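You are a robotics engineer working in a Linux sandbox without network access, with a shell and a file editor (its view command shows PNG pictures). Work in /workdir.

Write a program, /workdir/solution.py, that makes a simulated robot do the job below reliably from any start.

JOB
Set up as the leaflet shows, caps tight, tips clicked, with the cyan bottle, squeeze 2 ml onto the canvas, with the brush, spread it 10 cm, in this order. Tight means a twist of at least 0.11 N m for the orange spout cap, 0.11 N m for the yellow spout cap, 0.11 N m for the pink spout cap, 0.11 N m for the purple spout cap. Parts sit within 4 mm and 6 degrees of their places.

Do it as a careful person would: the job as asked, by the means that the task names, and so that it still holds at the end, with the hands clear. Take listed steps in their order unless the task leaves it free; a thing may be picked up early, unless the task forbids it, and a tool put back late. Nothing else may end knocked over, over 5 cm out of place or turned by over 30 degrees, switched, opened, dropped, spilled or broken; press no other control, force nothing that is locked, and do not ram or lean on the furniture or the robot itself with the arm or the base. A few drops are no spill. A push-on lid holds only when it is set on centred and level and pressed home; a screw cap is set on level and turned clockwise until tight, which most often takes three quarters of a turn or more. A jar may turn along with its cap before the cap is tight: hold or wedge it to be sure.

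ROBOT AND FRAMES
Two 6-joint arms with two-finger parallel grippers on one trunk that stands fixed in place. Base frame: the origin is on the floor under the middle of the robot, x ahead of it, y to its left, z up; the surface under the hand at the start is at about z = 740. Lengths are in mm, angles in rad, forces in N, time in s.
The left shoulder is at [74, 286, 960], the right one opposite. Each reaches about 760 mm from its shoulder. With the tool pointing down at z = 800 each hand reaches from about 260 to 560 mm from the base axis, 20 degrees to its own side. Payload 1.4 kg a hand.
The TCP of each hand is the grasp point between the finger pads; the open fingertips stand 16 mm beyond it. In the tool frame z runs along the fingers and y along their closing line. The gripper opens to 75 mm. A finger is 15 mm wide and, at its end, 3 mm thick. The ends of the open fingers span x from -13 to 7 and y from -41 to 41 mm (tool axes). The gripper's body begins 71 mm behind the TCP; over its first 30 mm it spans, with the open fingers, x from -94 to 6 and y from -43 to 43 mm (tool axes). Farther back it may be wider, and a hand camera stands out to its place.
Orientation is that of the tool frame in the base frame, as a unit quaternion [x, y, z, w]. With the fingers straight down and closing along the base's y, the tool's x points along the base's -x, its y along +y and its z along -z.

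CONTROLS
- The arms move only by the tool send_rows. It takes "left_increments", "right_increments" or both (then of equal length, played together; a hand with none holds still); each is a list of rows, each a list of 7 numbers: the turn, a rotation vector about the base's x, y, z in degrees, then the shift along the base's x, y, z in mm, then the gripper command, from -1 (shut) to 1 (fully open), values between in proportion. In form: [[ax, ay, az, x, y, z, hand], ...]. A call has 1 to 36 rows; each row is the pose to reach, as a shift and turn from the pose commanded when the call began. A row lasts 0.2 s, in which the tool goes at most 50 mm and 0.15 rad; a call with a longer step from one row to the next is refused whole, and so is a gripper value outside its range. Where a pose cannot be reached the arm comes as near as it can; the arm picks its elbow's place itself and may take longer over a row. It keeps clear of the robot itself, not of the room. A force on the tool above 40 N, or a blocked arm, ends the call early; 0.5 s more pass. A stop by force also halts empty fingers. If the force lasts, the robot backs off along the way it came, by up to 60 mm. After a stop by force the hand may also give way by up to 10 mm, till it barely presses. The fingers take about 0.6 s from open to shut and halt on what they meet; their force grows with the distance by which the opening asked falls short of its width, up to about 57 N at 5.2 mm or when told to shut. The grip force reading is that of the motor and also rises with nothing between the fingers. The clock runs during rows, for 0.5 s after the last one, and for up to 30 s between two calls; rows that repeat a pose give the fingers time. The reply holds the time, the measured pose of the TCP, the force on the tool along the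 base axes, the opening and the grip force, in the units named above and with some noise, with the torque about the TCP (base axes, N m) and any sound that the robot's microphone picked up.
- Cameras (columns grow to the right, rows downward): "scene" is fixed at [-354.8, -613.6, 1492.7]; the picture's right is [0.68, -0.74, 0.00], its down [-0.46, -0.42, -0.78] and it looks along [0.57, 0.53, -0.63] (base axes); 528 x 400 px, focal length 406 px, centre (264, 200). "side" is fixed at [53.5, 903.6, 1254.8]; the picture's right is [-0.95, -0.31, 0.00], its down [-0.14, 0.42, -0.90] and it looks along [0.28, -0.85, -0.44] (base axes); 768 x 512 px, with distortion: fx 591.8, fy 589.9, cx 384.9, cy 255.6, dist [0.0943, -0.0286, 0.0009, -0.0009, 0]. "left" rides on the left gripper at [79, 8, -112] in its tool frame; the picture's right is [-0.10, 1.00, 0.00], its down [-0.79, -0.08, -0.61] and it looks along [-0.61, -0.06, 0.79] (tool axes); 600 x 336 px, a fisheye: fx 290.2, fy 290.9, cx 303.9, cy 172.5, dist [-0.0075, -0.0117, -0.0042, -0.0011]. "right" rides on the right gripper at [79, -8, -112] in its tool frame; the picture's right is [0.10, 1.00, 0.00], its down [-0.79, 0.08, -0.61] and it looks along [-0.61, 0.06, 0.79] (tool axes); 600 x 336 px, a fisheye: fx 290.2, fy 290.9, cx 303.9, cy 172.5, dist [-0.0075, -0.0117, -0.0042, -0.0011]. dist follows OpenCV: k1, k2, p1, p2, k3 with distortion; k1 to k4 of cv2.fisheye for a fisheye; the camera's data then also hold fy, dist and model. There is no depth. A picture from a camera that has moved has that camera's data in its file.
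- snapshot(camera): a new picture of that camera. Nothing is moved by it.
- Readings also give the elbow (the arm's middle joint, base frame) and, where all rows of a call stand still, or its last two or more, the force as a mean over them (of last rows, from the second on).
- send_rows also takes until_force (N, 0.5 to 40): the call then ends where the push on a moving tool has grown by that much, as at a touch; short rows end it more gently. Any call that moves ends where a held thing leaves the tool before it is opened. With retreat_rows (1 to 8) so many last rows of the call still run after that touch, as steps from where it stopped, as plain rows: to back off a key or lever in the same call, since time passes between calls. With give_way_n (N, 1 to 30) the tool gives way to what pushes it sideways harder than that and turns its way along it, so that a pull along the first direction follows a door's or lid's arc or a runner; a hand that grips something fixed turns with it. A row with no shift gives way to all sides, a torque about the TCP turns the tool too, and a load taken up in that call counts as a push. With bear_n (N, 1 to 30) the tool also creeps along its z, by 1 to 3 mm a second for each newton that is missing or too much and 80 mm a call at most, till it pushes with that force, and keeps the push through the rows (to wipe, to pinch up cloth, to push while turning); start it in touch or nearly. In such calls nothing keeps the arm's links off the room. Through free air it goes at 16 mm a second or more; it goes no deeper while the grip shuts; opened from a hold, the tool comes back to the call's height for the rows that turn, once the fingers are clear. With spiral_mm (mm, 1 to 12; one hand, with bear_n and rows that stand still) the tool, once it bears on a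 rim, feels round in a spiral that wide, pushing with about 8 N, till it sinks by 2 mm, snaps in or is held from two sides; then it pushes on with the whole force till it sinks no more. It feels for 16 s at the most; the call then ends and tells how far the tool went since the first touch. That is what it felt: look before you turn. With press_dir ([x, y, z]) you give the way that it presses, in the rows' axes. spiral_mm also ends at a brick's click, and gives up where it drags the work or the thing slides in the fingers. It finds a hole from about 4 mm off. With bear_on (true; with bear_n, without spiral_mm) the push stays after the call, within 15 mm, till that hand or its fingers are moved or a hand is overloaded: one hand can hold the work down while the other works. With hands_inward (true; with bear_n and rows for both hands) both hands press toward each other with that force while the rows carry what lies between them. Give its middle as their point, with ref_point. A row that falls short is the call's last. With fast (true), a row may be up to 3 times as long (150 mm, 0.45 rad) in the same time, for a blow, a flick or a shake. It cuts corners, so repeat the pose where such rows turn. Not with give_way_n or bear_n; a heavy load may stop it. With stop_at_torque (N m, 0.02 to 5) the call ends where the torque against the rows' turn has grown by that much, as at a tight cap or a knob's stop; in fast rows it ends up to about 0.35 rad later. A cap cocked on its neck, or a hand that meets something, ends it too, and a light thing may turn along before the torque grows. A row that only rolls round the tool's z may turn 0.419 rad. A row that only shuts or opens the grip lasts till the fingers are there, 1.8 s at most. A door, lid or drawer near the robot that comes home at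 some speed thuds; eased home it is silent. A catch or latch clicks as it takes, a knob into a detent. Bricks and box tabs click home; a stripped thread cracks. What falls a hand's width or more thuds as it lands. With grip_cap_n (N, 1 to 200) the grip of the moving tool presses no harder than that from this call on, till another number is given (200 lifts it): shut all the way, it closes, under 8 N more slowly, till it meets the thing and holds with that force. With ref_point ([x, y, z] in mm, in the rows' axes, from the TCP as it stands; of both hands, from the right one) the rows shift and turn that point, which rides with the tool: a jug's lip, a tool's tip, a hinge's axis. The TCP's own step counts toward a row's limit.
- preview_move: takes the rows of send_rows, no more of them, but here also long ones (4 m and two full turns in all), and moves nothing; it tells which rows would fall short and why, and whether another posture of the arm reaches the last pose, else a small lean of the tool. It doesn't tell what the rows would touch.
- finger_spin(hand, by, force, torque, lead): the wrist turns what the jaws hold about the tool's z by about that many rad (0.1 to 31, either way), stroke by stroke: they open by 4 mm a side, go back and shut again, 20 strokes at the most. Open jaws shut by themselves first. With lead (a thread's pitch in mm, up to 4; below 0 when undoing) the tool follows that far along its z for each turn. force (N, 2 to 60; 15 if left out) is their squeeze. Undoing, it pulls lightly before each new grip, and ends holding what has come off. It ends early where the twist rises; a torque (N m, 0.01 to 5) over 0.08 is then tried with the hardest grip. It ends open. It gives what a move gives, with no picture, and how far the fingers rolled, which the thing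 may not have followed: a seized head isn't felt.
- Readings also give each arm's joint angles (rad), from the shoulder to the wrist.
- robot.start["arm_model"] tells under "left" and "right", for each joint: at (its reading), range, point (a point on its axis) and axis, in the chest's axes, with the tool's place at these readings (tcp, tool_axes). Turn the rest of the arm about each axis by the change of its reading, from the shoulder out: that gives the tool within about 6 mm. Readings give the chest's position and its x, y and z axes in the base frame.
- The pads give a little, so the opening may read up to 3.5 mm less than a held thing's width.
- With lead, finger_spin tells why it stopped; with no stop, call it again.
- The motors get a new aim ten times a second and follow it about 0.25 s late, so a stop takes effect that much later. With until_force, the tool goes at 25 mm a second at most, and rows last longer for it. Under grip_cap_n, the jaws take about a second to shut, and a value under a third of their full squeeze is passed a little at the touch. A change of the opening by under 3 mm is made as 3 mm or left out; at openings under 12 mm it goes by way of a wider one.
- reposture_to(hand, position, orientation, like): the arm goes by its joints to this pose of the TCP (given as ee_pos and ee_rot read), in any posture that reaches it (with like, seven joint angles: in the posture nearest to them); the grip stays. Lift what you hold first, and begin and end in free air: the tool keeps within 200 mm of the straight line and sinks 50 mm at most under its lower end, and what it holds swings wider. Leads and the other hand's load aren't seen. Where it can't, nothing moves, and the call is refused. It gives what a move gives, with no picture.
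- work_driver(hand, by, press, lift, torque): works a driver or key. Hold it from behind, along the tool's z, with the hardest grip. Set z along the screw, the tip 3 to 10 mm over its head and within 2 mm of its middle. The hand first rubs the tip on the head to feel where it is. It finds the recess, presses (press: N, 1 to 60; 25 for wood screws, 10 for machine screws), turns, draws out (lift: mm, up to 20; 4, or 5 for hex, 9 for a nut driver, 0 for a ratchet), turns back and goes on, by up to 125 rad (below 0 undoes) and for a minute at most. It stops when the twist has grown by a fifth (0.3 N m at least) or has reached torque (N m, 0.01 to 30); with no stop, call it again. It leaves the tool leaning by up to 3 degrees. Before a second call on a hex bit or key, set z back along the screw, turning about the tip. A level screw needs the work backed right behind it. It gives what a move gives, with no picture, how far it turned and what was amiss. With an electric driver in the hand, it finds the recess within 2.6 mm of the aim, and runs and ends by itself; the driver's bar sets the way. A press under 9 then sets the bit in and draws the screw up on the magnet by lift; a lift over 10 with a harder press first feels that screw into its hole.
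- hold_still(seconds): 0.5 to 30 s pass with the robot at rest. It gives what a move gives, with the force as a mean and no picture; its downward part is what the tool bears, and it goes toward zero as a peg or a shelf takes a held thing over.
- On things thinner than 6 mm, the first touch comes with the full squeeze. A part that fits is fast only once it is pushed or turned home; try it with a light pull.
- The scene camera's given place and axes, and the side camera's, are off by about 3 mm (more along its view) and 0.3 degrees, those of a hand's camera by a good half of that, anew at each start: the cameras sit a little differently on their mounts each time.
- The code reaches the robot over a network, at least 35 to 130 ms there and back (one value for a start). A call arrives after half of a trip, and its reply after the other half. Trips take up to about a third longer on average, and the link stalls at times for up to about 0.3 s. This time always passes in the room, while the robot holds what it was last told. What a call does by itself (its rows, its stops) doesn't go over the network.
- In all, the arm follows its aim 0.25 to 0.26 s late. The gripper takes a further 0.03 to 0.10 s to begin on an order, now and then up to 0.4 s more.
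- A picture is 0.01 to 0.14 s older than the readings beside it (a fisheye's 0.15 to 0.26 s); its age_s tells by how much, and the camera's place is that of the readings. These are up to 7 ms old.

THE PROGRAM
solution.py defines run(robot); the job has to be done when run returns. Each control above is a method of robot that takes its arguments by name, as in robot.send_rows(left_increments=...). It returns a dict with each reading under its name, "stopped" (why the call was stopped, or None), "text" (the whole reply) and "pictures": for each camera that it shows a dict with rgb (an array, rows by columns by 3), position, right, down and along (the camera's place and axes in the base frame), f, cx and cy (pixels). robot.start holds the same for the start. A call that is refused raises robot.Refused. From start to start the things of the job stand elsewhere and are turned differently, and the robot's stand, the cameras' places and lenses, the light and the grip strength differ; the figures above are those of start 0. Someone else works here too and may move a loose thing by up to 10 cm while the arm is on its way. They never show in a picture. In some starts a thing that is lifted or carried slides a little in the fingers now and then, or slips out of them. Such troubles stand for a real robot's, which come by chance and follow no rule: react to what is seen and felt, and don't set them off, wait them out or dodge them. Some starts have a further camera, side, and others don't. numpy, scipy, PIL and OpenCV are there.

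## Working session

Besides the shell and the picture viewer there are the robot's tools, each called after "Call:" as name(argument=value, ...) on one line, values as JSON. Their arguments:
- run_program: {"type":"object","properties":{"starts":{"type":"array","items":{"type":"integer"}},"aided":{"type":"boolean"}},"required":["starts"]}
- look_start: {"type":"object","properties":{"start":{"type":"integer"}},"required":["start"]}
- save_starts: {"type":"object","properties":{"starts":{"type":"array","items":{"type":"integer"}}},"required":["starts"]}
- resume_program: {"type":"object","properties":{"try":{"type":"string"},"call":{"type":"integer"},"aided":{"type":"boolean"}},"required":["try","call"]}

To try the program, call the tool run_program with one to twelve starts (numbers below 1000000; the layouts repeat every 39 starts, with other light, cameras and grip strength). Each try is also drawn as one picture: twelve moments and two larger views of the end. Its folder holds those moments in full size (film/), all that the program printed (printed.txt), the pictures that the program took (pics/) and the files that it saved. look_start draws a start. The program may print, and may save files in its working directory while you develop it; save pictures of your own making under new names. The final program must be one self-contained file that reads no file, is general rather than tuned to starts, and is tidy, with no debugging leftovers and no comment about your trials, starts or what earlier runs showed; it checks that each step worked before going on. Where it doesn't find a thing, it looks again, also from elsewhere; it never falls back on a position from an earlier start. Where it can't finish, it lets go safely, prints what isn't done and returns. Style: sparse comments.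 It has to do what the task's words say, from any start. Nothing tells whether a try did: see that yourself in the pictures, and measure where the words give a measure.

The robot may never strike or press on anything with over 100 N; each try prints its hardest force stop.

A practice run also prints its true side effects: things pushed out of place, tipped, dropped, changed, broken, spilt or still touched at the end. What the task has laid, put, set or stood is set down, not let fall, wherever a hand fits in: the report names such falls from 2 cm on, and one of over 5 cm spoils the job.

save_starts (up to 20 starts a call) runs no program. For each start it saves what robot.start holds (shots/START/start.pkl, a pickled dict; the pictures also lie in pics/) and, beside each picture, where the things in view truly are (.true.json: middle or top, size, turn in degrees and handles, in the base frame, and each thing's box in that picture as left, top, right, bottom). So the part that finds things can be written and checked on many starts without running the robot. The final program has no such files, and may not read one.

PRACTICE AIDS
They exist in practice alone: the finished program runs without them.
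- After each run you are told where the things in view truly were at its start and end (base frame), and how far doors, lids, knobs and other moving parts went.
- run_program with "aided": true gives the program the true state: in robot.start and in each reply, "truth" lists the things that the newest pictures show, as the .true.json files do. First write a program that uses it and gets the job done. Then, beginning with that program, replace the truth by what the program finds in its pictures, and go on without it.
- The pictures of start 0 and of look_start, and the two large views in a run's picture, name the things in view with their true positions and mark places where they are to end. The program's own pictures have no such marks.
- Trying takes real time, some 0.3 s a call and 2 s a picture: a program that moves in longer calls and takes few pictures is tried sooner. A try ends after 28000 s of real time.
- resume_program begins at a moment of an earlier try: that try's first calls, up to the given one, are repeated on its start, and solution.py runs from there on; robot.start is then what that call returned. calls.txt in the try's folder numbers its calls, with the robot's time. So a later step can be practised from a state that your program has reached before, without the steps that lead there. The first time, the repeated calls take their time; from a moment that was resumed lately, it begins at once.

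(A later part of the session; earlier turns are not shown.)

```bash
cd /workdir/w; cat src/f_hands.py
```

```text
# ---------------------------------------------------------------- picking up and setting down

# Width between the fingers, height of their lowest corner, squeeze, weight.
GRIPS = {"riser": (35.5, 46.0, 25.0, 0.1), "bottle": (23.6, 97.0, 30.0, 1.0), "cap": (32.0, 2.5, 30.0, 0.0),
         "tip": (13.0, 8.0, 200.0, 0.0), "cup": (47.5, 42.0, 6.0, 0.1), "squeeze bottle": (45.0, 52.0, 2.0, 1.0),
         "canvas": (18.0, 0.0, 200.0, 1.0), "brush": (20.0, 1.5, 200.0, 0.2)}
TILTS = np.array([-16, -8, 0, 8, 16, 24, 31, 37, 42, 46, 50, 55, 60, 66, 72]) * DEG
RISE = 32.0
CANT = 5 * DEG


def holds_of(thing, tilts=TILTS):
    """Tool poses in a thing's frame, one for each tilt."""
    height = GRIPS[thing.kind][1] + 5.5 * (np.abs(np.sin(tilts)) + np.cos(tilts))
    return hand_pose(np.outer(height, (0, 0, 1)), 0.0, tilts) @ shift(0, 0, -11)


def spins_of(thing):
    return turn("z", np.arange(thing.fold) * 2 * np.pi / thing.fold)


def clear_of(thing, tool, share=1.0):
    """Where the open hand comes from and goes back to: above the thing, or behind it if it is taken from the side."""
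    if thing.kind in ("squeeze bottle", "canvas"):
        return tool @ shift(0, 0, -48 * share)
    return shift(0, 0, RISE * share) @ tool


def canted(angle):
    """Tips a riser onto its front left foot, or with a negative angle onto the right one."""
    angle = np.asarray(angle, float)[..., None]
    corner = np.where(angle < 0, (22.3, -22.3, 0), (22.3, 22.3, 0))
    return swung(np.eye(4), corner, np.cross((0, 0, 1), corner) * np.abs(angle) / norm(corner)[..., None])


class Site:
    """Where a thing is to go: a pose on a carrier, entered from above by some depth."""

    def __init__(self, carrier, local, depth=0.0, keyed=False):
        self.carrier, self.local, self.depth, self.keyed = carrier, local, depth, keyed

    @property
    def pose(self):
        return self.local if self.carrier is None else self.carrier.pose @ self.local


class Hands(World):
    """Takes things from place to place."""

    # Planning

    def rate_way(self, arm, tools, gap, without, load=False):
        """The cost of going through tool poses; their first axis runs along the way."""
        q = arm.motors(tools)
        room = joint_room(q).min(0)
        good, cost = room > 0.0, np.full(room.shape, np.inf)
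        if good.any():
            clearance = self.clearance(arm, q[:, good].reshape(-1, 6), gap, without, load, False)
            cost[good] = (crowding(clearance.reshape(len(q), -1).min(0) - 1) + (0.12 / (room[good] + 0.02)) ** 2
                          + 0.25 * (q[0, good, 4:] ** 2).sum(-1))
        return cost

    def rate(self, arm, thing, site, holds):
        """The cost of working on a thing at a site, for each hold and each spin of the thing."""
        poses = site.pose @ spins_of(thing)
        tools = poses @ holds[:, None]
        way = [tools, clear_of(thing, tools, 0.7), shift(0, 0, RISE + site.depth) @ tools]
        if thing.kind == "riser" and site.depth:
            way.append(shift(0, 0, 12) @ poses @ canted(CANT) @ holds[:, None])
        return self.rate_way(arm, np.array(way), GRIPS[thing.kind][0] + 14, (thing,)) + (np.pi - lean(tools)) ** 2

    def spots(self, thing, count):
        """Free places on the table that both arms can reach."""
        places = apply(self.tray.pose, grid(np.arange(-170, 130, 30), np.arange(-390, 391, 30), [TABLE]))
        free = np.min([other.distance(places + (0, 0, height)) for other in self.solids(thing) + self.room for height in (8, 50)], 0)
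        reach = np.max([norm(places[:, :2] - foot[:2, 3]) for foot in FEET.values()], 0)
        cost = crowding((free - 28) / 3) + (reach / 480) ** 6
        chosen = []
        while len(chosen) < count and np.isfinite(cost.min()):
            chosen.append(places[cost.argmin()])
            cost[norm(places - chosen[-1]) < 55] = np.inf
        return chosen

    def leg(self, thing, start, end):
        """The best way for one arm to take a thing from site to site: (cost, arm, hold)."""
        holds, best = holds_of(thing), (np.inf, None, None)
        for arm in self.arms:
            there = self.rate(arm, thing, end, holds).min(1)
            if there.min() < best[0]:
                cost = self.rate(arm, thing, start, holds) + there[:, None]
                tilt, spin = np.unravel_index(cost.argmin(), cost.shape)
                if cost.min() < best[0]:
                    best = cost.min(), arm, spins_of(thing)[spin] @ holds[tilt]
        return best

    def plan(self, thing, site):
        """The next move of a thing toward its site, straight or by way of a stop: (cost, arm, hold, site)."""
        start = Site(None, thing.pose)
        best = *self.leg(thing, start, site), site
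        for place in self.spots(thing, 5) if best[0] > 10 else ():
            for angle in (0, 30, 60) if thing.fold == 4 else (0,):
                stop = Site(None, shift(*place) @ turn("z", angle * DEG))
                cost, arm, hold = self.leg(thing, start, stop)
                if cost + 6 < best[0]:
                    cost += 6 + self.leg(thing, stop, site)[0]
                    best = (cost, arm, hold, stop) if cost < best[0] else best
        DEV.note("plan", thing.name, best[0], best[1] and best[1].side, "direct" if best[3] is site else best[3].pose[:2, 3], best[1] and 180 - lean(best[2]) / DEG)  # dev
        if best[1] is None:
            raise Failed(f"the {thing.name} cannot be reached")
        return best

    # Measuring

    def in_hand(self, arm, slide, swing):
        """The doubt of a held thing, which can slide and swing between the pads."""
        axes = np.kron(np.eye(2), arm.pose[:3, :3]) @ lever(arm.held.local[:3, 3] - (0, 0, 11))
        return axes @ spread((slide, 0.7, slide), (0.3, swing, 0.3)) @ axes.T

    def stack(self, thing):
        """The doubts of a thing in the rack and of those under it, the lowest first."""
        if thing is None or thing is self.tray:
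            return {}
        own = spread((1.2, 1.2, 0.3), (0.1, 0.1, 0.01)) if thing.carrier is self.tray else spread(0.2, (0.2, 0.2, 0.01))
        return {**self.stack(thing.carrier), thing: own}

    def views_of(self, arm, watched):
        return self.look_both(arm) if watched else [self.look(arm)]

    def measure(self, arm, carrier, watched, slide=1.2, swing=0.5):
        """Measures how the held thing lies in the hand, which is as it was taken unless it has clearly slid."""
        thing, views = arm.held, self.views_of(arm, watched)
        thing.local = arm.grasp
        others, doubt = self.standing(), self.in_hand(arm, slide, swing)
        kept = fit_thing(thing, thing.pose, doubt, views, others)[0]
        pose, covariance = track(thing, self.in_hand(arm, 5.0, 7.0), views, others)
        step = difference(pose, thing.pose)
        surprise = step @ np.linalg.solve(doubt + covariance, step)
        gain = likeness(thing, pose, views, others)[0] - likeness(thing, kept, views, others)[0]
        DEV.note("  slid?", thing.name, surprise, gain, np.r_[arm.pose[:3, :3].T @ step[:3], arm.pose[:3, :3].T @ step[3:]] * D6, np.sqrt(covariance.diagonal()) * D6)  # dev
        if surprise > 25 and gain > -0.01:
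            thing.put(pose, arm)
            arm.grasp = thing.local
            DEV.note("SLID", thing.name)  # dev
        self.gauge({**self.stack(carrier), thing: doubt}, views)
        DEV.note("measured", thing.name, likeness(thing, thing.pose, views, self.standing()), thing.pose[:3, 3], "lean", lean(thing.pose) / DEG, DEV.true(thing))  # dev

    # Acting

    def pick(self, arm, thing, hold):
        width, _, squeeze, weight = GRIPS[thing.kind]
        if thing.fold > 1:
            spin = turn("z", np.arctan2(-hold[0, 1], hold[1, 1]))
            thing.local, hold = thing.local @ spin, inverse(spin) @ hold
            thing.home = None if thing.home is None else thing.home @ spin
        planned = thing.pose
        self.travel(arm, arm.motors(clear_of(thing, planned @ hold)), width + 14)
        view = self.look(arm)
        there = self.refit(thing, view, max(1.5, np.sqrt(thing.doubt[:2, :2].trace())))
        if there is False:
            there = self.refit(thing, view, 8.0, wide=True)
        DEV.draw(self, view, "pick", [thing])  # dev
        thing.lost = there is False
        step = difference(thing.pose, planned)
        self.review(view)
        if there is False or norm(step[:3]) > 10 or abs(step[5]) > 12 * DEG:
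            raise Failed(f"the {thing.name} has been moved")
        tool = thing.pose @ hold
        arm.settle(clear_of(thing, tool, 0.19))
        arm.glide(clear_of(thing, tool, -0.07), 4.0)
        miss = difference(tool, arm.pose)
        DEV.note("at grasp", miss[:3], DEV.true(thing), thing.pose[:3, 3])  # dev
        if norm(miss[:3]) < 7:
            arm.grip(0, squeeze)
        if abs(arm.gap - width + 1) > 4:
            arm.grip(width + 14)
            arm.glide(clear_of(thing, arm.target))
            thing.lost = True
            raise Failed(f"the fingers missed the {thing.name}")
        thing.home = thing.pose if thing.home is None else thing.home
        offset = (inverse(tool) @ arm.pose)[:3, 3]
        arm.take(thing, shift(-offset[0], 0, -offset[2]) @ inverse(hold))
        arm.glide(shift(0, 0, RISE) @ arm.target, force=(0, 0, weight))

    def bring(self, arm, site):
        """Carries the held thing above its site; gives the tool's pose as a function of the thing's place there."""
        thing = arm.held
        cost = self.rate(arm, thing, site, inverse(thing.local)[None])[0, :1 if site.keyed else None]
        if np.isinf(cost.min()):
            raise Failed(f"the {thing.name} cannot be brought to its place")
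        spin = spins_of(thing)[cost.argmin()]

        def tool(height, x=0.0, y=0.0, cant=0.0):
            return site.pose @ spin @ shift(x, y, height) @ canted(cant) @ inverse(thing.local)

        self.travel(arm, arm.motors(tool(site.depth + 24)))
        return tool

    def line_up(self, arm, site, watched, pose, tolerance):
        """Settles at a pose, which is a function of what has been measured, till the cameras agree."""
        for _ in range(4):
            arm.settle(pose())
            self.measure(arm, site.carrier, watched)
            DEV.note("lined up", difference(arm.pose, pose())[:3])  # dev
            if norm(difference(arm.pose, pose())[:2]) < tolerance:
                break

    def enter(self, arm, site, tool, watched, attempt):
        """Lowers a round thing lightly into the site, circling after a first attempt; tells whether it went in."""
        self.line_up(arm, site, watched, lambda: tool(site.depth + 6), 1.8)
        radius = (0, 1.8, 3.0, 4.0)[attempt % 4]
        row = np.arange(22 if radius else 12)
        height = np.interp(row, (1, 9), (site.depth + 5, max(site.depth - 12, -3)))
        circle = np.interp(row, (5, 10, 16, 20), (0, 0.6, 1, 0)) * radius * np.exp(0.9j * row)
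        arm.wiggle(arm.motors(tool(height, circle.real, circle.imag)), np.interp(row, (0, len(row) - 4, len(row)), (1.2, 1.3, 0.4)))
        DEV.note("entered", attempt, difference(arm.pose, tool(0))[:3])  # dev
        return difference(arm.pose, tool(0))[2] < max(site.depth - 7, site.depth / 2)

    def seat(self, arm, site, tool, watched, attempt):
        """Dips one foot of a riser into the frame, slides it into the corner, eases off each wall and rights it."""
        side = -1 if attempt % 2 and joint_room(arm.motors(tool(12, cant=-CANT))) > 0.02 else 1
        self.line_up(arm, site, watched, lambda: tool(site.depth + 5, -2.5, -2.5 * side, side * CANT), 2.5)
        keys = np.array([(0, 9, -2.5, -2.5, 1), (5, 1, -2.5, -2.5, 1), (10, 0, 3, 4.5, 1), (14, -0.5, -2.5, 4.5, 1), (17, -0.5, 2.5, 4.5, 1),
                         (21, -1, 2.5, -2, 0.8), (24, -1, 0.5, 1, 0.3), (28, -2, 0, 0, 0)])
        row = np.arange(29)
        height, x, y, cant = (np.interp(row, keys[:, 0], column) for column in keys.T[1:])
        arm.wiggle(arm.motors(tool(height, x, y * side, cant * side * CANT)), np.interp(row, (0, 25, 29), (1.2, 1.3, 0.4)))
        DEV.note("entered", attempt, difference(arm.pose, tool(0))[:3])  # dev
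        return difference(arm.pose, tool(0))[2] < site.depth / 2

    def click(self, arm, site, tool, watched, attempt):
        """Sets a push fit on and presses it home; tells whether it snapped."""
        x, y = [(0, 0), (0, 0), (-1.3, 0), (1.3, 0), (0, 1.3), (0, -1.3)][attempt % 6]
        self.line_up(arm, site, watched, lambda: tool(site.depth + 5, x, y), 1.3)
        arm.wiggle(arm.motors(tool(np.linspace(site.depth + 4, site.depth - 0.5, 8), x, y)), np.linspace(1.4, 0.5, 8))
        DEV.note("slipped on", attempt, difference(arm.pose, tool(0, x, y)) * D6)  # dev
        if norm(difference(arm.pose, tool(0, x, y))[:2]) > 2.2:
            return False
        for press in 14, 20:
            shares = np.array([0.04, 0.12, 0.25, 0.4, 0.55, 0.7, 0.85, 1, 1, 0.8, 0.6, 0.4, 0.2, 0])
            heights = np.interp(np.arange(len(shares)), (1, 7), (site.depth - 0.5, 0)) - press * shares / 8
            arm.play(arm.motors(tool(heights, x, y)), force=np.outer(press * shares, (0, 0, -1)), rest=1)
            miss = difference(arm.pose, tool(0, x, y))
            DEV.note("pressed", press, miss * D6)  # dev
            if "snap" in arm.heard:
                return True
            if miss[2] < 3 or norm(miss[:2]) > 3.5:
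                break
        self.measure(arm, site.carrier, watched)
        miss = difference(arm.held.pose, site.pose)
        return miss[2] < 2 and norm(miss[:2]) < 2.5

    def set_down(self, arm, site):
        thing = arm.held
        tool = self.bring(arm, site)
        watched = site.depth > 0 and self.watch(arm, site.pose[:3, 3] + (0, 0, site.depth + 18), (site.carrier,))
        self.measure(arm, site.carrier, watched)
        if site.depth:
            insert = {"riser": self.seat, "tip": self.click}.get(thing.kind, self.enter)
            DEV.trials(self, arm, site, tool, watched)  # dev
            for attempt in range(8):
                if insert(arm, site, tool, watched, attempt):
                    break
                arm.glide(tool(site.depth + 8))
            else:
                raise Failed(f"the {thing.name} does not go into its place")
        else:
            arm.settle(tool(6))
        arm.glide(tool(-3), 5.0, force=(0, 0, -1), rest=1)
        DEV.note("down", difference(arm.pose, tool(0)) * D6)  # dev
        self.calibration.loosen_tray(0.5, 0.1)
        place = site.pose[:3, 3] if site.depth else (*thing.pose[:2, 3], site.pose[2, 3])
        arm.forget(shift(*place) @ turn("z", heading(thing.pose)), site.carrier)
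        arm.grip(GRIPS[thing.kind][0] + 12)
        arm.glide(clear_of(thing, arm.target), force=np.zeros(3))
        if site.depth:
            self.confirm(thing, site, self.views_of(arm, watched))

    def confirm(self, thing, site, views):
        """Checks that a thing sits in its site; if not, notes where it is and fails."""
        self.gauge({**self.stack(site.carrier), thing: spread((1.5, 1.5, 2.5), (1.5, 1.5, 3 if thing.fold < 5 else 0.01))}, views)
        score, count = likeness(thing, thing.pose, views, self.standing())
        miss = difference(thing.pose, site.pose)
        DEV.note("PLACED", thing.name, score, count, miss[:3], lean(thing.pose) / DEG, DEV.true(thing))  # dev
        seated = norm(miss[:2]) < 3.5 and miss[2] < 3.2
        thing.put(shift(*thing.pose[:2, 3], site.pose[2, 3] + (0 if seated else miss[2])) @ turn("z", heading(thing.pose)), site.carrier)
        if count >= 10 and score < 0.7 * thing.convincing:
            thing.put(shift(*thing.pose[:2, 3], thing.level))
            thing.lost = True
        if thing.lost or not seated:
            raise Failed(f"the {thing.name} does not sit in its place")

    def move(self, thing, site):
        for _ in range(3):
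            self.locate(thing, 1.0 if thing.kind == "tip" else 2.0)
            _, arm, hold, end = self.plan(thing, site)
            self.pick(arm, thing, hold)
            self.set_down(arm, end)
            if end is site:
                return
        raise Failed(f"the {thing.name} cannot be brought to its place")

    # Recovering

    def put_away(self, arm):
        """Sets the held thing down where it came from, or else on a free spot."""
        thing = arm.held
        spots = [Site(None, shift(*place)) for place in self.spots(thing, 3) if thing.fold > 1]
        for site in [Site(None, thing.home, keyed=thing is self.cyan)] + spots:
            try:
                return self.set_down(arm, site)
            except Failed:
                if arm.held is None:
                    return

    def back_off(self, arm):
        """Takes the hand up, or else back, if it is close to anything."""
        if self.clearance(arm, arm.q[None], arm.gap)[0] < 12:
            if arm.held is None:
                arm.grip(arm.gap + 12)
            poses = nudged(arm.pose, np.c_[np.outer((0, 0.5, 1), -30 * arm.pose[:3, 2]) + (0, 0, 40), np.zeros((3, 3))])
            reachable = poses[joint_room(arm.motors(poses)) > 0]
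            if len(reachable):
                arm.glide(reachable[0], force=np.zeros(3))

    def recover(self):
        """Leaves both hands empty and clear of the things, as far as that can be done."""
        for arm in self.arms:
            try:
                self.back_off(arm)
                if arm.held is not None:
                    self.put_away(arm)
            except Failed:
                pass

    def insist(self, step, *arguments):
        """Repeats a step that went wrong, after getting the hands free."""
        for remaining in reversed(range(5)):
            try:
                return step(*arguments)
            except Failed as trouble:
                DEV.note("TROUBLE", trouble)  # dev
                self.recover()
                if not remaining or any(arm.held for arm in self.arms):
                    raise
```

```bash
cd /workdir/w; cat src/g_job.py src/h_paint.py
```

```text
# ---------------------------------------------------------------- the job

CAP_START, CAP_SEAT, PITCH = 103.3, 97.3, 3.0
CANVAS_LEVEL = MAT + 60.5


def canvas_holds():
    """Level tool poses in the canvas's frame that pinch its edge."""
    edges = [(side * 65, y, 90 + side * 90) for y in np.arange(-112, 113, 16) for side in (1, -1)]
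    edges += [(x, side * 125, -90 * side) for x in np.arange(-48, 49, 8) for side in (1, -1)]
    x, y, azimuth, roll = np.array([(x, y, azimuth + swing, roll) for x, y, azimuth in edges
                                    for swing in range(-55, 56, 5) for roll in (90, -90)]).T
    return hand_pose(np.c_[x, y, np.full(len(x), 8.6)], azimuth * DEG, np.pi / 2) @ turn("z", roll * DEG)


def dipped(tool, angle, pivot=None):
    """Points a level tool downward by an angle, about the middle of its pads or another pivot."""
    pivot = apply(tool, (0, 0, 8))[..., 0, :] if pivot is None else pivot
    return swung(tool, pivot, np.cross((0, 0, 1), tool[..., :3, 2]) * np.asarray(angle)[..., None])


class Job(Hands):
    def place_riser(self, k):
        site = Site(self.tray, shift(*FRAMES[k], MAT), 5.0)
        waiting = self.risers[k:]
        waiting.sort(key=lambda riser: -1 if riser.carrier else np.inf if riser.lost else self.leg(riser, Site(None, riser.pose), site)[0])
        self.risers[k:] = waiting
        self.move(waiting[0], site)

    def least_dip(self, arm, pose, holds):
        """For each hold on the canvas, how far the hand must point downward to reach it, and at what further cost."""
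        dips, costs = np.full((2, len(holds)), np.inf)
        for dip in np.array([0, 3, 5, 7, 10, 13, 16, 20, 24, 28]) * DEG:
            left = np.isinf(dips)
            tools = dipped(pose @ holds[left], dip)
            cost = self.rate_way(arm, np.array([tools, clear_of(self.canvas, tools), shift(0, 0, 35) @ tools]), 36, (self.canvas,))
            dips[left], costs[left] = np.where(cost < 9, dip, np.inf), cost
        return dips, costs

    def place_canvas(self):
        canvas, arm, allowance = self.canvas, self.arms[0], np.zeros(2)
        self.locate(canvas, 0.0)
        for _ in range(4):
            self.lay_canvas(arm, Site(self.tray, shift(*allowance, CANVAS_LEVEL)))
            if norm(canvas.local[:2, 3]) < 2.6 and abs(heading(canvas.local)) < 2 * DEG:
                return
            allowance = np.clip(allowance - 0.7 * canvas.local[:2, 3], -6, 6)
        raise Failed("the canvas does not lie in its place")

    def lay_canvas(self, arm, site):
        canvas = self.canvas
        holds = canvas_holds()
        body = np.vstack([HAND_BALLS, np.r_[MOUNTS[arm.side][:3, 3], 18]])
        holds = holds[(canvas.distance(apply(holds, body[:, :3]), np.eye(4)) - body[:, 3]).min(1) > 10]
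        end_dips, end_costs = self.least_dip(arm, site.pose, holds)
        holds, end_dips, end_costs = (rows[np.isfinite(end_dips)] for rows in (holds, end_dips, end_costs))
        dips, costs = self.least_dip(arm, canvas.pose, holds)
        best = (costs + end_costs + (0.4 * dips + end_dips) / DEG).argmin()
        hold, dip, end_dip = holds[best], dips[best], end_dips[best]
        DEV.note("canvas hold", hold[:2, 3], np.arctan2(hold[1, 2], hold[0, 2]) / DEG, hold[2, 1], dip / DEG, end_dip / DEG, costs[best], end_costs[best])  # dev

        tool = dipped(canvas.pose @ hold, dip)
        self.travel(arm, arm.motors(clear_of(canvas, tool)), 44)
        DEV.draw(self, self.look(arm), "canvas pick", [canvas])  # dev
        arm.settle(clear_of(canvas, tool, 0.6))
        arm.wiggle(arm.motors(tool @ shift(0, 0, np.linspace(-24, 0, 8))), np.linspace(1.3, 0.6, 8))
        DEV.note("at grasp", difference(tool, arm.pose) * D6)  # dev
        DEV.draw(self, self.look(arm), "canvas pick", [canvas])  # dev
        arm.grip(0, 200)
        DEV.note("gripped", difference(tool, arm.pose) * D6)  # dev
        if abs(arm.gap - GRIPS["canvas"][0] + 1) > 4:
            arm.grip(44)
            arm.glide(clear_of(canvas, arm.target), 8.0)
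            raise Failed("the fingers missed the canvas")
        rest = canvas.pose[2, 3]
        canvas.home = canvas.pose
        arm.take(canvas, inverse(hold))
        sunk = rest - apply(arm.target @ canvas.local, canvas.points)[:, 2].min()
        arm.glide(shift(0, 0, sunk + 25) @ arm.target, force=(0, 0, GRIPS["canvas"][3]))

        def level():
            """A canvas that is let down from a slant slides a little away from the hand."""
            tool = site.pose @ inverse(canvas.local)
            return shift(*tool[:2, 2] * -9 * end_dip) @ tool

        corners = apply(self.tray.pose, grid((-58, 58), (-121, 121), [CANVAS_LEVEL]))
        pivot = corners[(corners @ level()[:3, 2]).argmax()]
        self.travel(arm, arm.motors(shift(0, 0, 30) @ dipped(level(), end_dip, pivot)))
        self.watch(arm, apply(canvas.pose, canvas.middle)[0], (), False)
        self.measure(arm, self.tray, True, 3.0, 3.0)
        arm.grasp = canvas.local
        for _ in range(3):
            tool = shift(0, 0, 8) @ dipped(level(), end_dip, pivot)
            arm.settle(tool)
            self.measure(arm, self.tray, True, 1.5, 1.0)
            miss = difference(arm.pose, shift(0, 0, 8) @ dipped(level(), end_dip, pivot))
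            DEV.note("canvas miss", miss * D6)  # dev
            if norm(miss[:2]) < 1.5:
                break
        arm.wiggle(arm.motors(shift(0, 0, np.linspace(7, -2, 7)) @ dipped(level(), end_dip, pivot)), np.linspace(1.2, 0.6, 7))
        DEV.note("touched", difference(arm.pose, dipped(level(), end_dip, pivot)) * D6)  # dev
        DEV.draw(self, self.look(self.other(arm)), "touched", [canvas])  # dev
        share = np.linspace(0, 1, 11)[1:]
        tools = dipped(dipped(level(), end_dip * (1 - share), pivot) , end_dip * share)
        arm.forget(site.pose, self.tray)
        arm.play(arm.motors(tools), np.interp(share, (0, 0.3, 0.6, 1), (13, 21, 27, 36)), np.zeros(3), rest=1)
        DEV.draw(self, self.look(self.other(arm)), "lowered", [canvas])  # dev
        arm.glide(clear_of(canvas, arm.target), 8.0)
        view = self.look(self.other(arm))
        self.gauge({canvas: spread((3, 3, 0.5), (0.3, 0.3, 2))}, [view])
        canvas.local = shift(*canvas.local[:2, 3], CANVAS_LEVEL) @ turn("z", heading(canvas.local))
        DEV.note("PLACED canvas", difference(canvas.local, shift(0, 0, CANVAS_LEVEL)) * D6)  # dev

    def place_bottle(self, k):
        self.move(self.bottles[k], Site(self.tray, shift(*HOLES[k], MAT), RACK_TOP - MAT))

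    def sweep(self, cap):
        """The best arm and hold for turning a cap, and the angles between which the hand can swing about it."""
        holds, best = holds_of(cap), (-np.inf,)
        seat = Site(cap.carrier, shift(0, 0, CAP_SEAT), -12)
        for arm in self.arms:
            for hold, tilt, free in zip(holds, TILTS, self.rate(arm, cap, seat, holds) < 9):
                for first in np.flatnonzero(free & ~np.roll(free, 1)):
                    span = 10 * (np.roll(free, -first).argmin() - 1)
                    merit = np.log(min(span, 170) + 1) - 1.5 * tilt ** 2
                    if merit > best[0]:
                        best = merit, arm, hold, 10 * first * DEG, (10 * first + span) * DEG
        if len(best) < 2 or best[3] == best[4]:
            raise Failed(f"the {cap.name} cannot be turned")
        DEV.note("sweep", best[1].side, 180 - lean(best[2]) / DEG, best[3] / DEG, best[4] / DEG)  # dev
        return best[1:]

    def cap_height(self, arm, cap):
        self.gauge({**self.stack(cap.carrier), cap: spread((0.3, 0.3, 2.5), (0.5, 0.5, 0.01))}, [self.look(arm)])
        cap.local = shift(0, 0, cap.local[2, 3])
        DEV.note("cap height", cap.local[2, 3])  # dev
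        return cap.local[2, 3]

    def stroke(self, arm, tool, start, end, press, hard):
        """Grips the cap, turns it while pressing the bottle down so that it stays, lets go and swings back."""
        count = int(np.ceil(abs(end - start) / 0.12))
        if hard:
            angles, loads = np.linspace(start, end, 9), np.interp(np.arange(9), (0, 2, 6), (0, 0.5, 1))
        else:
            angles, loads = np.r_[start, start, np.linspace(start, end, count + 1)], np.r_[0, 0.6, np.ones(count + 1)]
        back = end + (start - end) * ramp(abs(end - start), 0.13)
        easing = np.array([0.7, 0.35, 0] if hard else [0.4, 0])
        turning = len(angles)
        openings = np.r_[np.zeros(turning + len(easing) + 1), np.full(len(back) + 1, 45)]
        angles, loads = np.r_[angles, np.full(len(easing) + 2, end), back], press * np.r_[loads, easing, np.zeros(len(back) + 2)]
        path, forces, twist = arm.motors(tool(angles, -loads / 6)), np.outer(loads, (0, 0, -1)), 0.0
        cut = turning if hard else len(path)
        through = arm.play(path[:cut], openings[:cut], forces[:cut], grip_cap_n=200)
        if through and hard:
            lag = arm.aim - arm.q - arm.bias - arm.windup(arm.goal, arm.force)
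            twist = (lag[5] - FRICTION[5]) * STIFFNESS[5] / -arm.pose[2, 2]
            DEV.note("TWIST", press, twist, lag * STIFFNESS, arm.gap)  # dev
            through = arm.play(path[cut:], openings[cut:], forces[cut:])
        if not through:
            arm.grip(45)
            arm.glide(tool(start, 1), 24.0)
            arm.settle(tool(start, 1))
        return twist

    def screw(self, k):
        cap = self.caps[k]
        if cap.carrier is not self.bottles[k] or cap.lost:
            self.set_cap(k)
        arm, hold, low, high = self.sweep(cap)
        base = cap.carrier.pose

        def tool(angle, height=0.0):
            return shift(*cap.pose[:3, 3]) @ shift(0, 0, height) @ turn("z", heading(base) + angle) @ hold

        self.travel(arm, arm.motors(tool(high, 24)), 45)
        self.look(arm)
        arm.settle(tool(high, 1))
        for _ in range(4):
            above = self.cap_height(arm, cap) - CAP_SEAT
            angle = np.clip(above + 0.7, 0.3, 4.0) / PITCH * 2 * np.pi
            count = int(np.ceil(angle / (high - low)))
            for _ in range(count):
                self.stroke(arm, tool, high, high - angle / count, 8, False)
                cap.local = shift(0, 0, max(cap.local[2, 3] - PITCH * angle / count / (2 * np.pi), CAP_SEAT))
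            self.calibration.loosen_tray(1.0, 0.2)
            if above < 3.3:
                break
        DEV.truth(self, cap)  # dev
        middle, half = (low + high) / 2, min((high - low) / 2, 22 * DEG)
        arm.play(arm.motors(tool(np.linspace(high, middle + half, 2 + int((high - middle - half) / 0.12)))))
        give = norm(difference(*links(arm.goal + np.array([arm.windup(arm.goal, np.array([0, 0, -1.0])), np.zeros(6)]))[-1])[:3])
        DEV.note("give", give)  # dev
        for _ in range(3):
            self.stroke(arm, tool, middle + half, middle - half, min(22, 195 / give), True)
            DEV.truth(self, cap)  # dev
        above = self.cap_height(arm, cap) - CAP_SEAT
        arm.glide(tool(middle + half, RISE))
        if above > 1.3:
            raise Failed(f"the {cap.name} does not go down its thread")
        cap.local = shift(0, 0, CAP_SEAT)

    def set_cap(self, k):
        self.move(self.caps[k], Site(self.bottles[k], shift(0, 0, CAP_START), 110 - CAP_START))

    def fit_tip(self, k):
        self.move(self.tips[k], Site(self.caps[k], shift(0, 0, 29.5), 10.5))

    def place_cup(self):
        self.move(self.cup, Site(self.tray, shift(*HOLES[4], MAT), RACK_TOP - MAT))


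# ---------------------------------------------------------------- painting

NOZZLE, DRAWN_BACK, BRISTLES = shift(0, 0, -158), shift(0, 0, -50), shift(-122, 0, -2)
CANVAS_TOP = CANVAS_LEVEL + 17.6
DOSE, STROKE = 2.0, 140.0
CELL = 0.5


def paint_patch(view, surface, halves, place, hiders):
    """The cells of a level surface that the patch of cyan paint nearest to a place on it covers."""
    xs, ys = (np.arange(-half, half, CELL) for half in halves)
    cells = grid(xs, ys, [1.0]).reshape(len(xs), len(ys), 3)
    pixels = view.project(apply(surface, cells))
    shown = view.sample(view.clear * (1 - view.silhouette([hull for thing in hiders for hull in thing.hulls()], 3)), pixels, False) > 0
    labels, count = ndimage.label(ndimage.binary_opening((view.sample(view.layer("teal"), pixels) > 0.5) & shown, iterations=3))
    if count == 0:
        return np.zeros((0, 3))
    nearness = np.exp(-(norm(cells[..., :2] - place[:2]) / 25) ** 2)
    patch = labels == 1 + ndimage.sum(nearness, labels, np.arange(count) + 1).argmax()
    around = ndimage.binary_dilation(patch, iterations=8) & shown
    red = view.sample(view.layer("colour")[..., 0].copy(), pixels)
    edge = (np.median(red[patch]) + np.median(red[ndimage.binary_dilation(around, iterations=4) & ~around])) / 2
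    patch = ndimage.binary_fill_holes(around & (red < edge) | ndimage.binary_erosion(patch, iterations=3))
    DEV.patch(view, pixels, patch)  # dev
    return cells[patch]


def volume_of(cells):
    """The ml in a round blob, by the widest circle in it; this paint stands thicker as it grows wider."""
    if len(cells) < 20:
        return 0.0
    index = np.round((cells[:, :2] - cells[:, :2].min(0)) / CELL).astype(int) + 1
    mask = np.zeros(index.max(0) + 2, bool)
    mask[tuple(index.T)] = True
    radius = ndimage.distance_transform_edt(mask).max() * CELL
    DEV.note("blob diameter", 2 * radius, 2 * np.sqrt(len(cells) / np.pi) * CELL)  # dev
    return 1.6e-3 * (np.pi * radius ** 2) ** 1.15


class Painter(Job):
    spot, stroke_end = None, None

    def plan_squeeze(self, place):
        """The best way to hold the cyan bottle's nozzle over a place: (cost, arm, hold, the bottle's pose there)."""
        azimuth, dip, spin = grid(np.arange(0, 360, 15), (30, 40, 50, 60), np.arange(0, 360, 15)).T * DEG
        poses = shift(*place + (0, 0, 32)) @ turn("z", azimuth) @ turn("y", np.pi / 2 + dip) @ turn("z", spin) @ NOZZLE
        arm, holds, best = self.nearest(self.cyan.pose[:3, 3]), holds_of(self.cyan, TILTS[TILTS > 44 * DEG]), (np.inf,)
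        for hold, costs in zip(holds, self.rate(arm, self.cyan, Site(None, self.cyan.pose), holds)):
            way = np.array([poses @ hold, poses @ DRAWN_BACK @ hold])
            there = self.rate_way(arm, way, 45, (self.cyan,)) + 8 * (np.pi / 2 - dip) ** 2
            if costs.min() + there.min() < best[0]:
                best = costs.min() + there.min(), arm, spins_of(self.cyan)[costs.argmin()] @ hold, poses[there.argmin()]
        return best

    def plan_stroke(self, start, end):
        """The best way to drag the bristles from start to end: (cost, arm, hold, the brush's slant)."""
        azimuth, pitch = grid(np.arange(0, 360, 12), (22, 30, 40)).T * DEG
        slants = turn("z", azimuth) @ turn("y", pitch) @ BRISTLES
        trailing = np.c_[np.cos(azimuth), np.sin(azimuth)] @ (start - end)[:2] / norm(start - end)
        way = shift(*np.array([start, (start + end) / 2, end, start + (0, 0, 30), end + (0, 0, 30)]).T)[:, None] @ slants
        holds = holds_of(self.brush, TILTS[:-3])
        holds, best = shift(-8) @ np.vstack([holds, turn("z", np.pi) @ holds]), (np.inf,)
        for arm in self.arms:
            for hold, cost in zip(holds, self.rate(arm, self.brush, Site(None, self.brush.pose), holds)[:, 0]):
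                if cost < best[0]:
                    there = self.rate_way(arm, way @ hold, 18, (self.brush,)) + (np.pi - lean(slants @ hold)) ** 2
                    there += np.where(trailing > -0.1, 3 * (1 - trailing) ** 2, np.inf) + 6 * (pitch - 35 * DEG) ** 2
                    if cost + there.min() < best[0]:
                        best = cost + there.min(), arm, hold, slants[there.argmin()]
        return best

    def plan_painting(self):
        """Where on the canvas the paint is to go, and where the stroke is to end."""
        options = []
        for side in 1, -1:
            ends = np.array([(-15, side * 65, 17.6), (-15, side * (65 - STROKE), 17.6)])
            start, end = apply(self.canvas.pose, ends)
            a, b = self.plan_squeeze(start), self.plan_stroke(start, end)
            DEV.note("painting", side, a[0], b[0], *([b[1].side, 180 - lean(b[2]) / DEG, heading(b[3]) / DEG, lean(b[3]) / DEG, 180 - lean(b[3] @ b[2]) / DEG] if len(b) > 1 else []))  # dev
            options.append((a[0] + b[0], ends))
        return min(options, key=lambda option: option[0])[1]

    def paint_cells(self, view, hiders):
        return paint_patch(view, self.canvas.pose @ shift(0, 0, 17.6), (60, 123), self.spot, hiders)

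    def pulse(self, arm, squeeze):
        jog = np.outer((1, -1, 1, -1, 0), (0, 0, 0, 0, 0.006, 0))
        arm.send(np.r_[arm.aim + jog[0], 0][None], grip_cap_n=squeeze)
        arm.send(np.c_[arm.aim - jog[0] + jog[1:], np.zeros(4)], grip_cap_n=GRIPS["squeeze bottle"][2])

    def squeeze_paint(self):
        cyan = self.cyan
        self.locate(cyan)
        if self.spot is None:
            self.spot, self.stroke_end = self.plan_painting()
        place = apply(self.canvas.pose, self.spot)[0]
        _, arm, hold, pose = self.plan_squeeze(place)
        self.pick(arm, cyan, hold)
        self.measure(arm, None, False)
        DEV.grip_test(self, arm)  # dev
        self.travel(arm, arm.motors(pose @ inverse(cyan.local)))
        self.watch(arm, place, (self.canvas,), False, 22.0)
        squeeze, volume, cells = 10.5, 0.0, []
        for _ in range(12):
            arm.glide(pose @ inverse(cyan.local))
            DEV.pulse(self, arm, squeeze, volume)  # dev
            arm.glide(pose @ DRAWN_BACK @ inverse(cyan.local))
            cells = self.paint_cells(self.look(self.other(arm)), [cyan, arm.fingers()])
            gain, volume = volume_of(cells) - volume, volume_of(cells)
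            DEV.note("DOSE", squeeze, "volume", volume, cells.mean(0) if len(cells) else "")  # dev
            if volume > DOSE:
                break
            squeeze += 1.5 * (gain < 0.05)
        if len(cells):
            self.spot = np.r_[cells.mean(0)[:2], 17.6]
        self.put_away(arm)

    def spread_paint(self):
        brush = self.brush
        self.locate(brush, 2.0)
        way = (self.stroke_end - self.spot) * (0, 1, 0)
        way /= norm(way)
        start, end = apply(self.canvas.pose, [self.spot - 18 * way, self.spot + STROKE * way])
        _, arm, hold, slant = self.plan_stroke(start, end)
        self.pick(arm, brush, hold)

        def tool(share, height):
            return shift(0, 0, height) @ shift(*(start + np.multiply.outer(share, end - start)).T) @ slant @ inverse(brush.local)

        self.travel(arm, arm.motors(tool(0, 30)))
        self.watch(arm, apply(self.canvas.pose, (0, 0, 18))[0], (self.canvas,), False)
        for depth in 2, 5:
            self.measure(arm, None, True)
            arm.settle(tool(0, 10))
            shares = np.r_[np.zeros(4), np.linspace(0, 1, 25)]
            arm.wiggle(arm.motors(tool(shares, np.interp(np.arange(29), (0, 3), (7, -depth)))), np.full(29, 1.0))
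            DEV.both(self, arm, "stroked", [brush])  # dev
            arm.glide(tool(1, 30))
            self.travel(arm, arm.motors(tool(0, 30)))
            view = self.look(self.other(arm))
            cells = self.paint_cells(view, [brush, arm.fingers()])
            self.gauge({self.canvas: spread((3, 3, 0.1), (0.1, 0.1, 2))}, [view])
            DEV.note("SMEAR", ((cells - self.spot) @ way).max() if len(cells) else 0, "canvas", self.canvas.local[:2, 3])  # dev
        self.put_away(arm)
```

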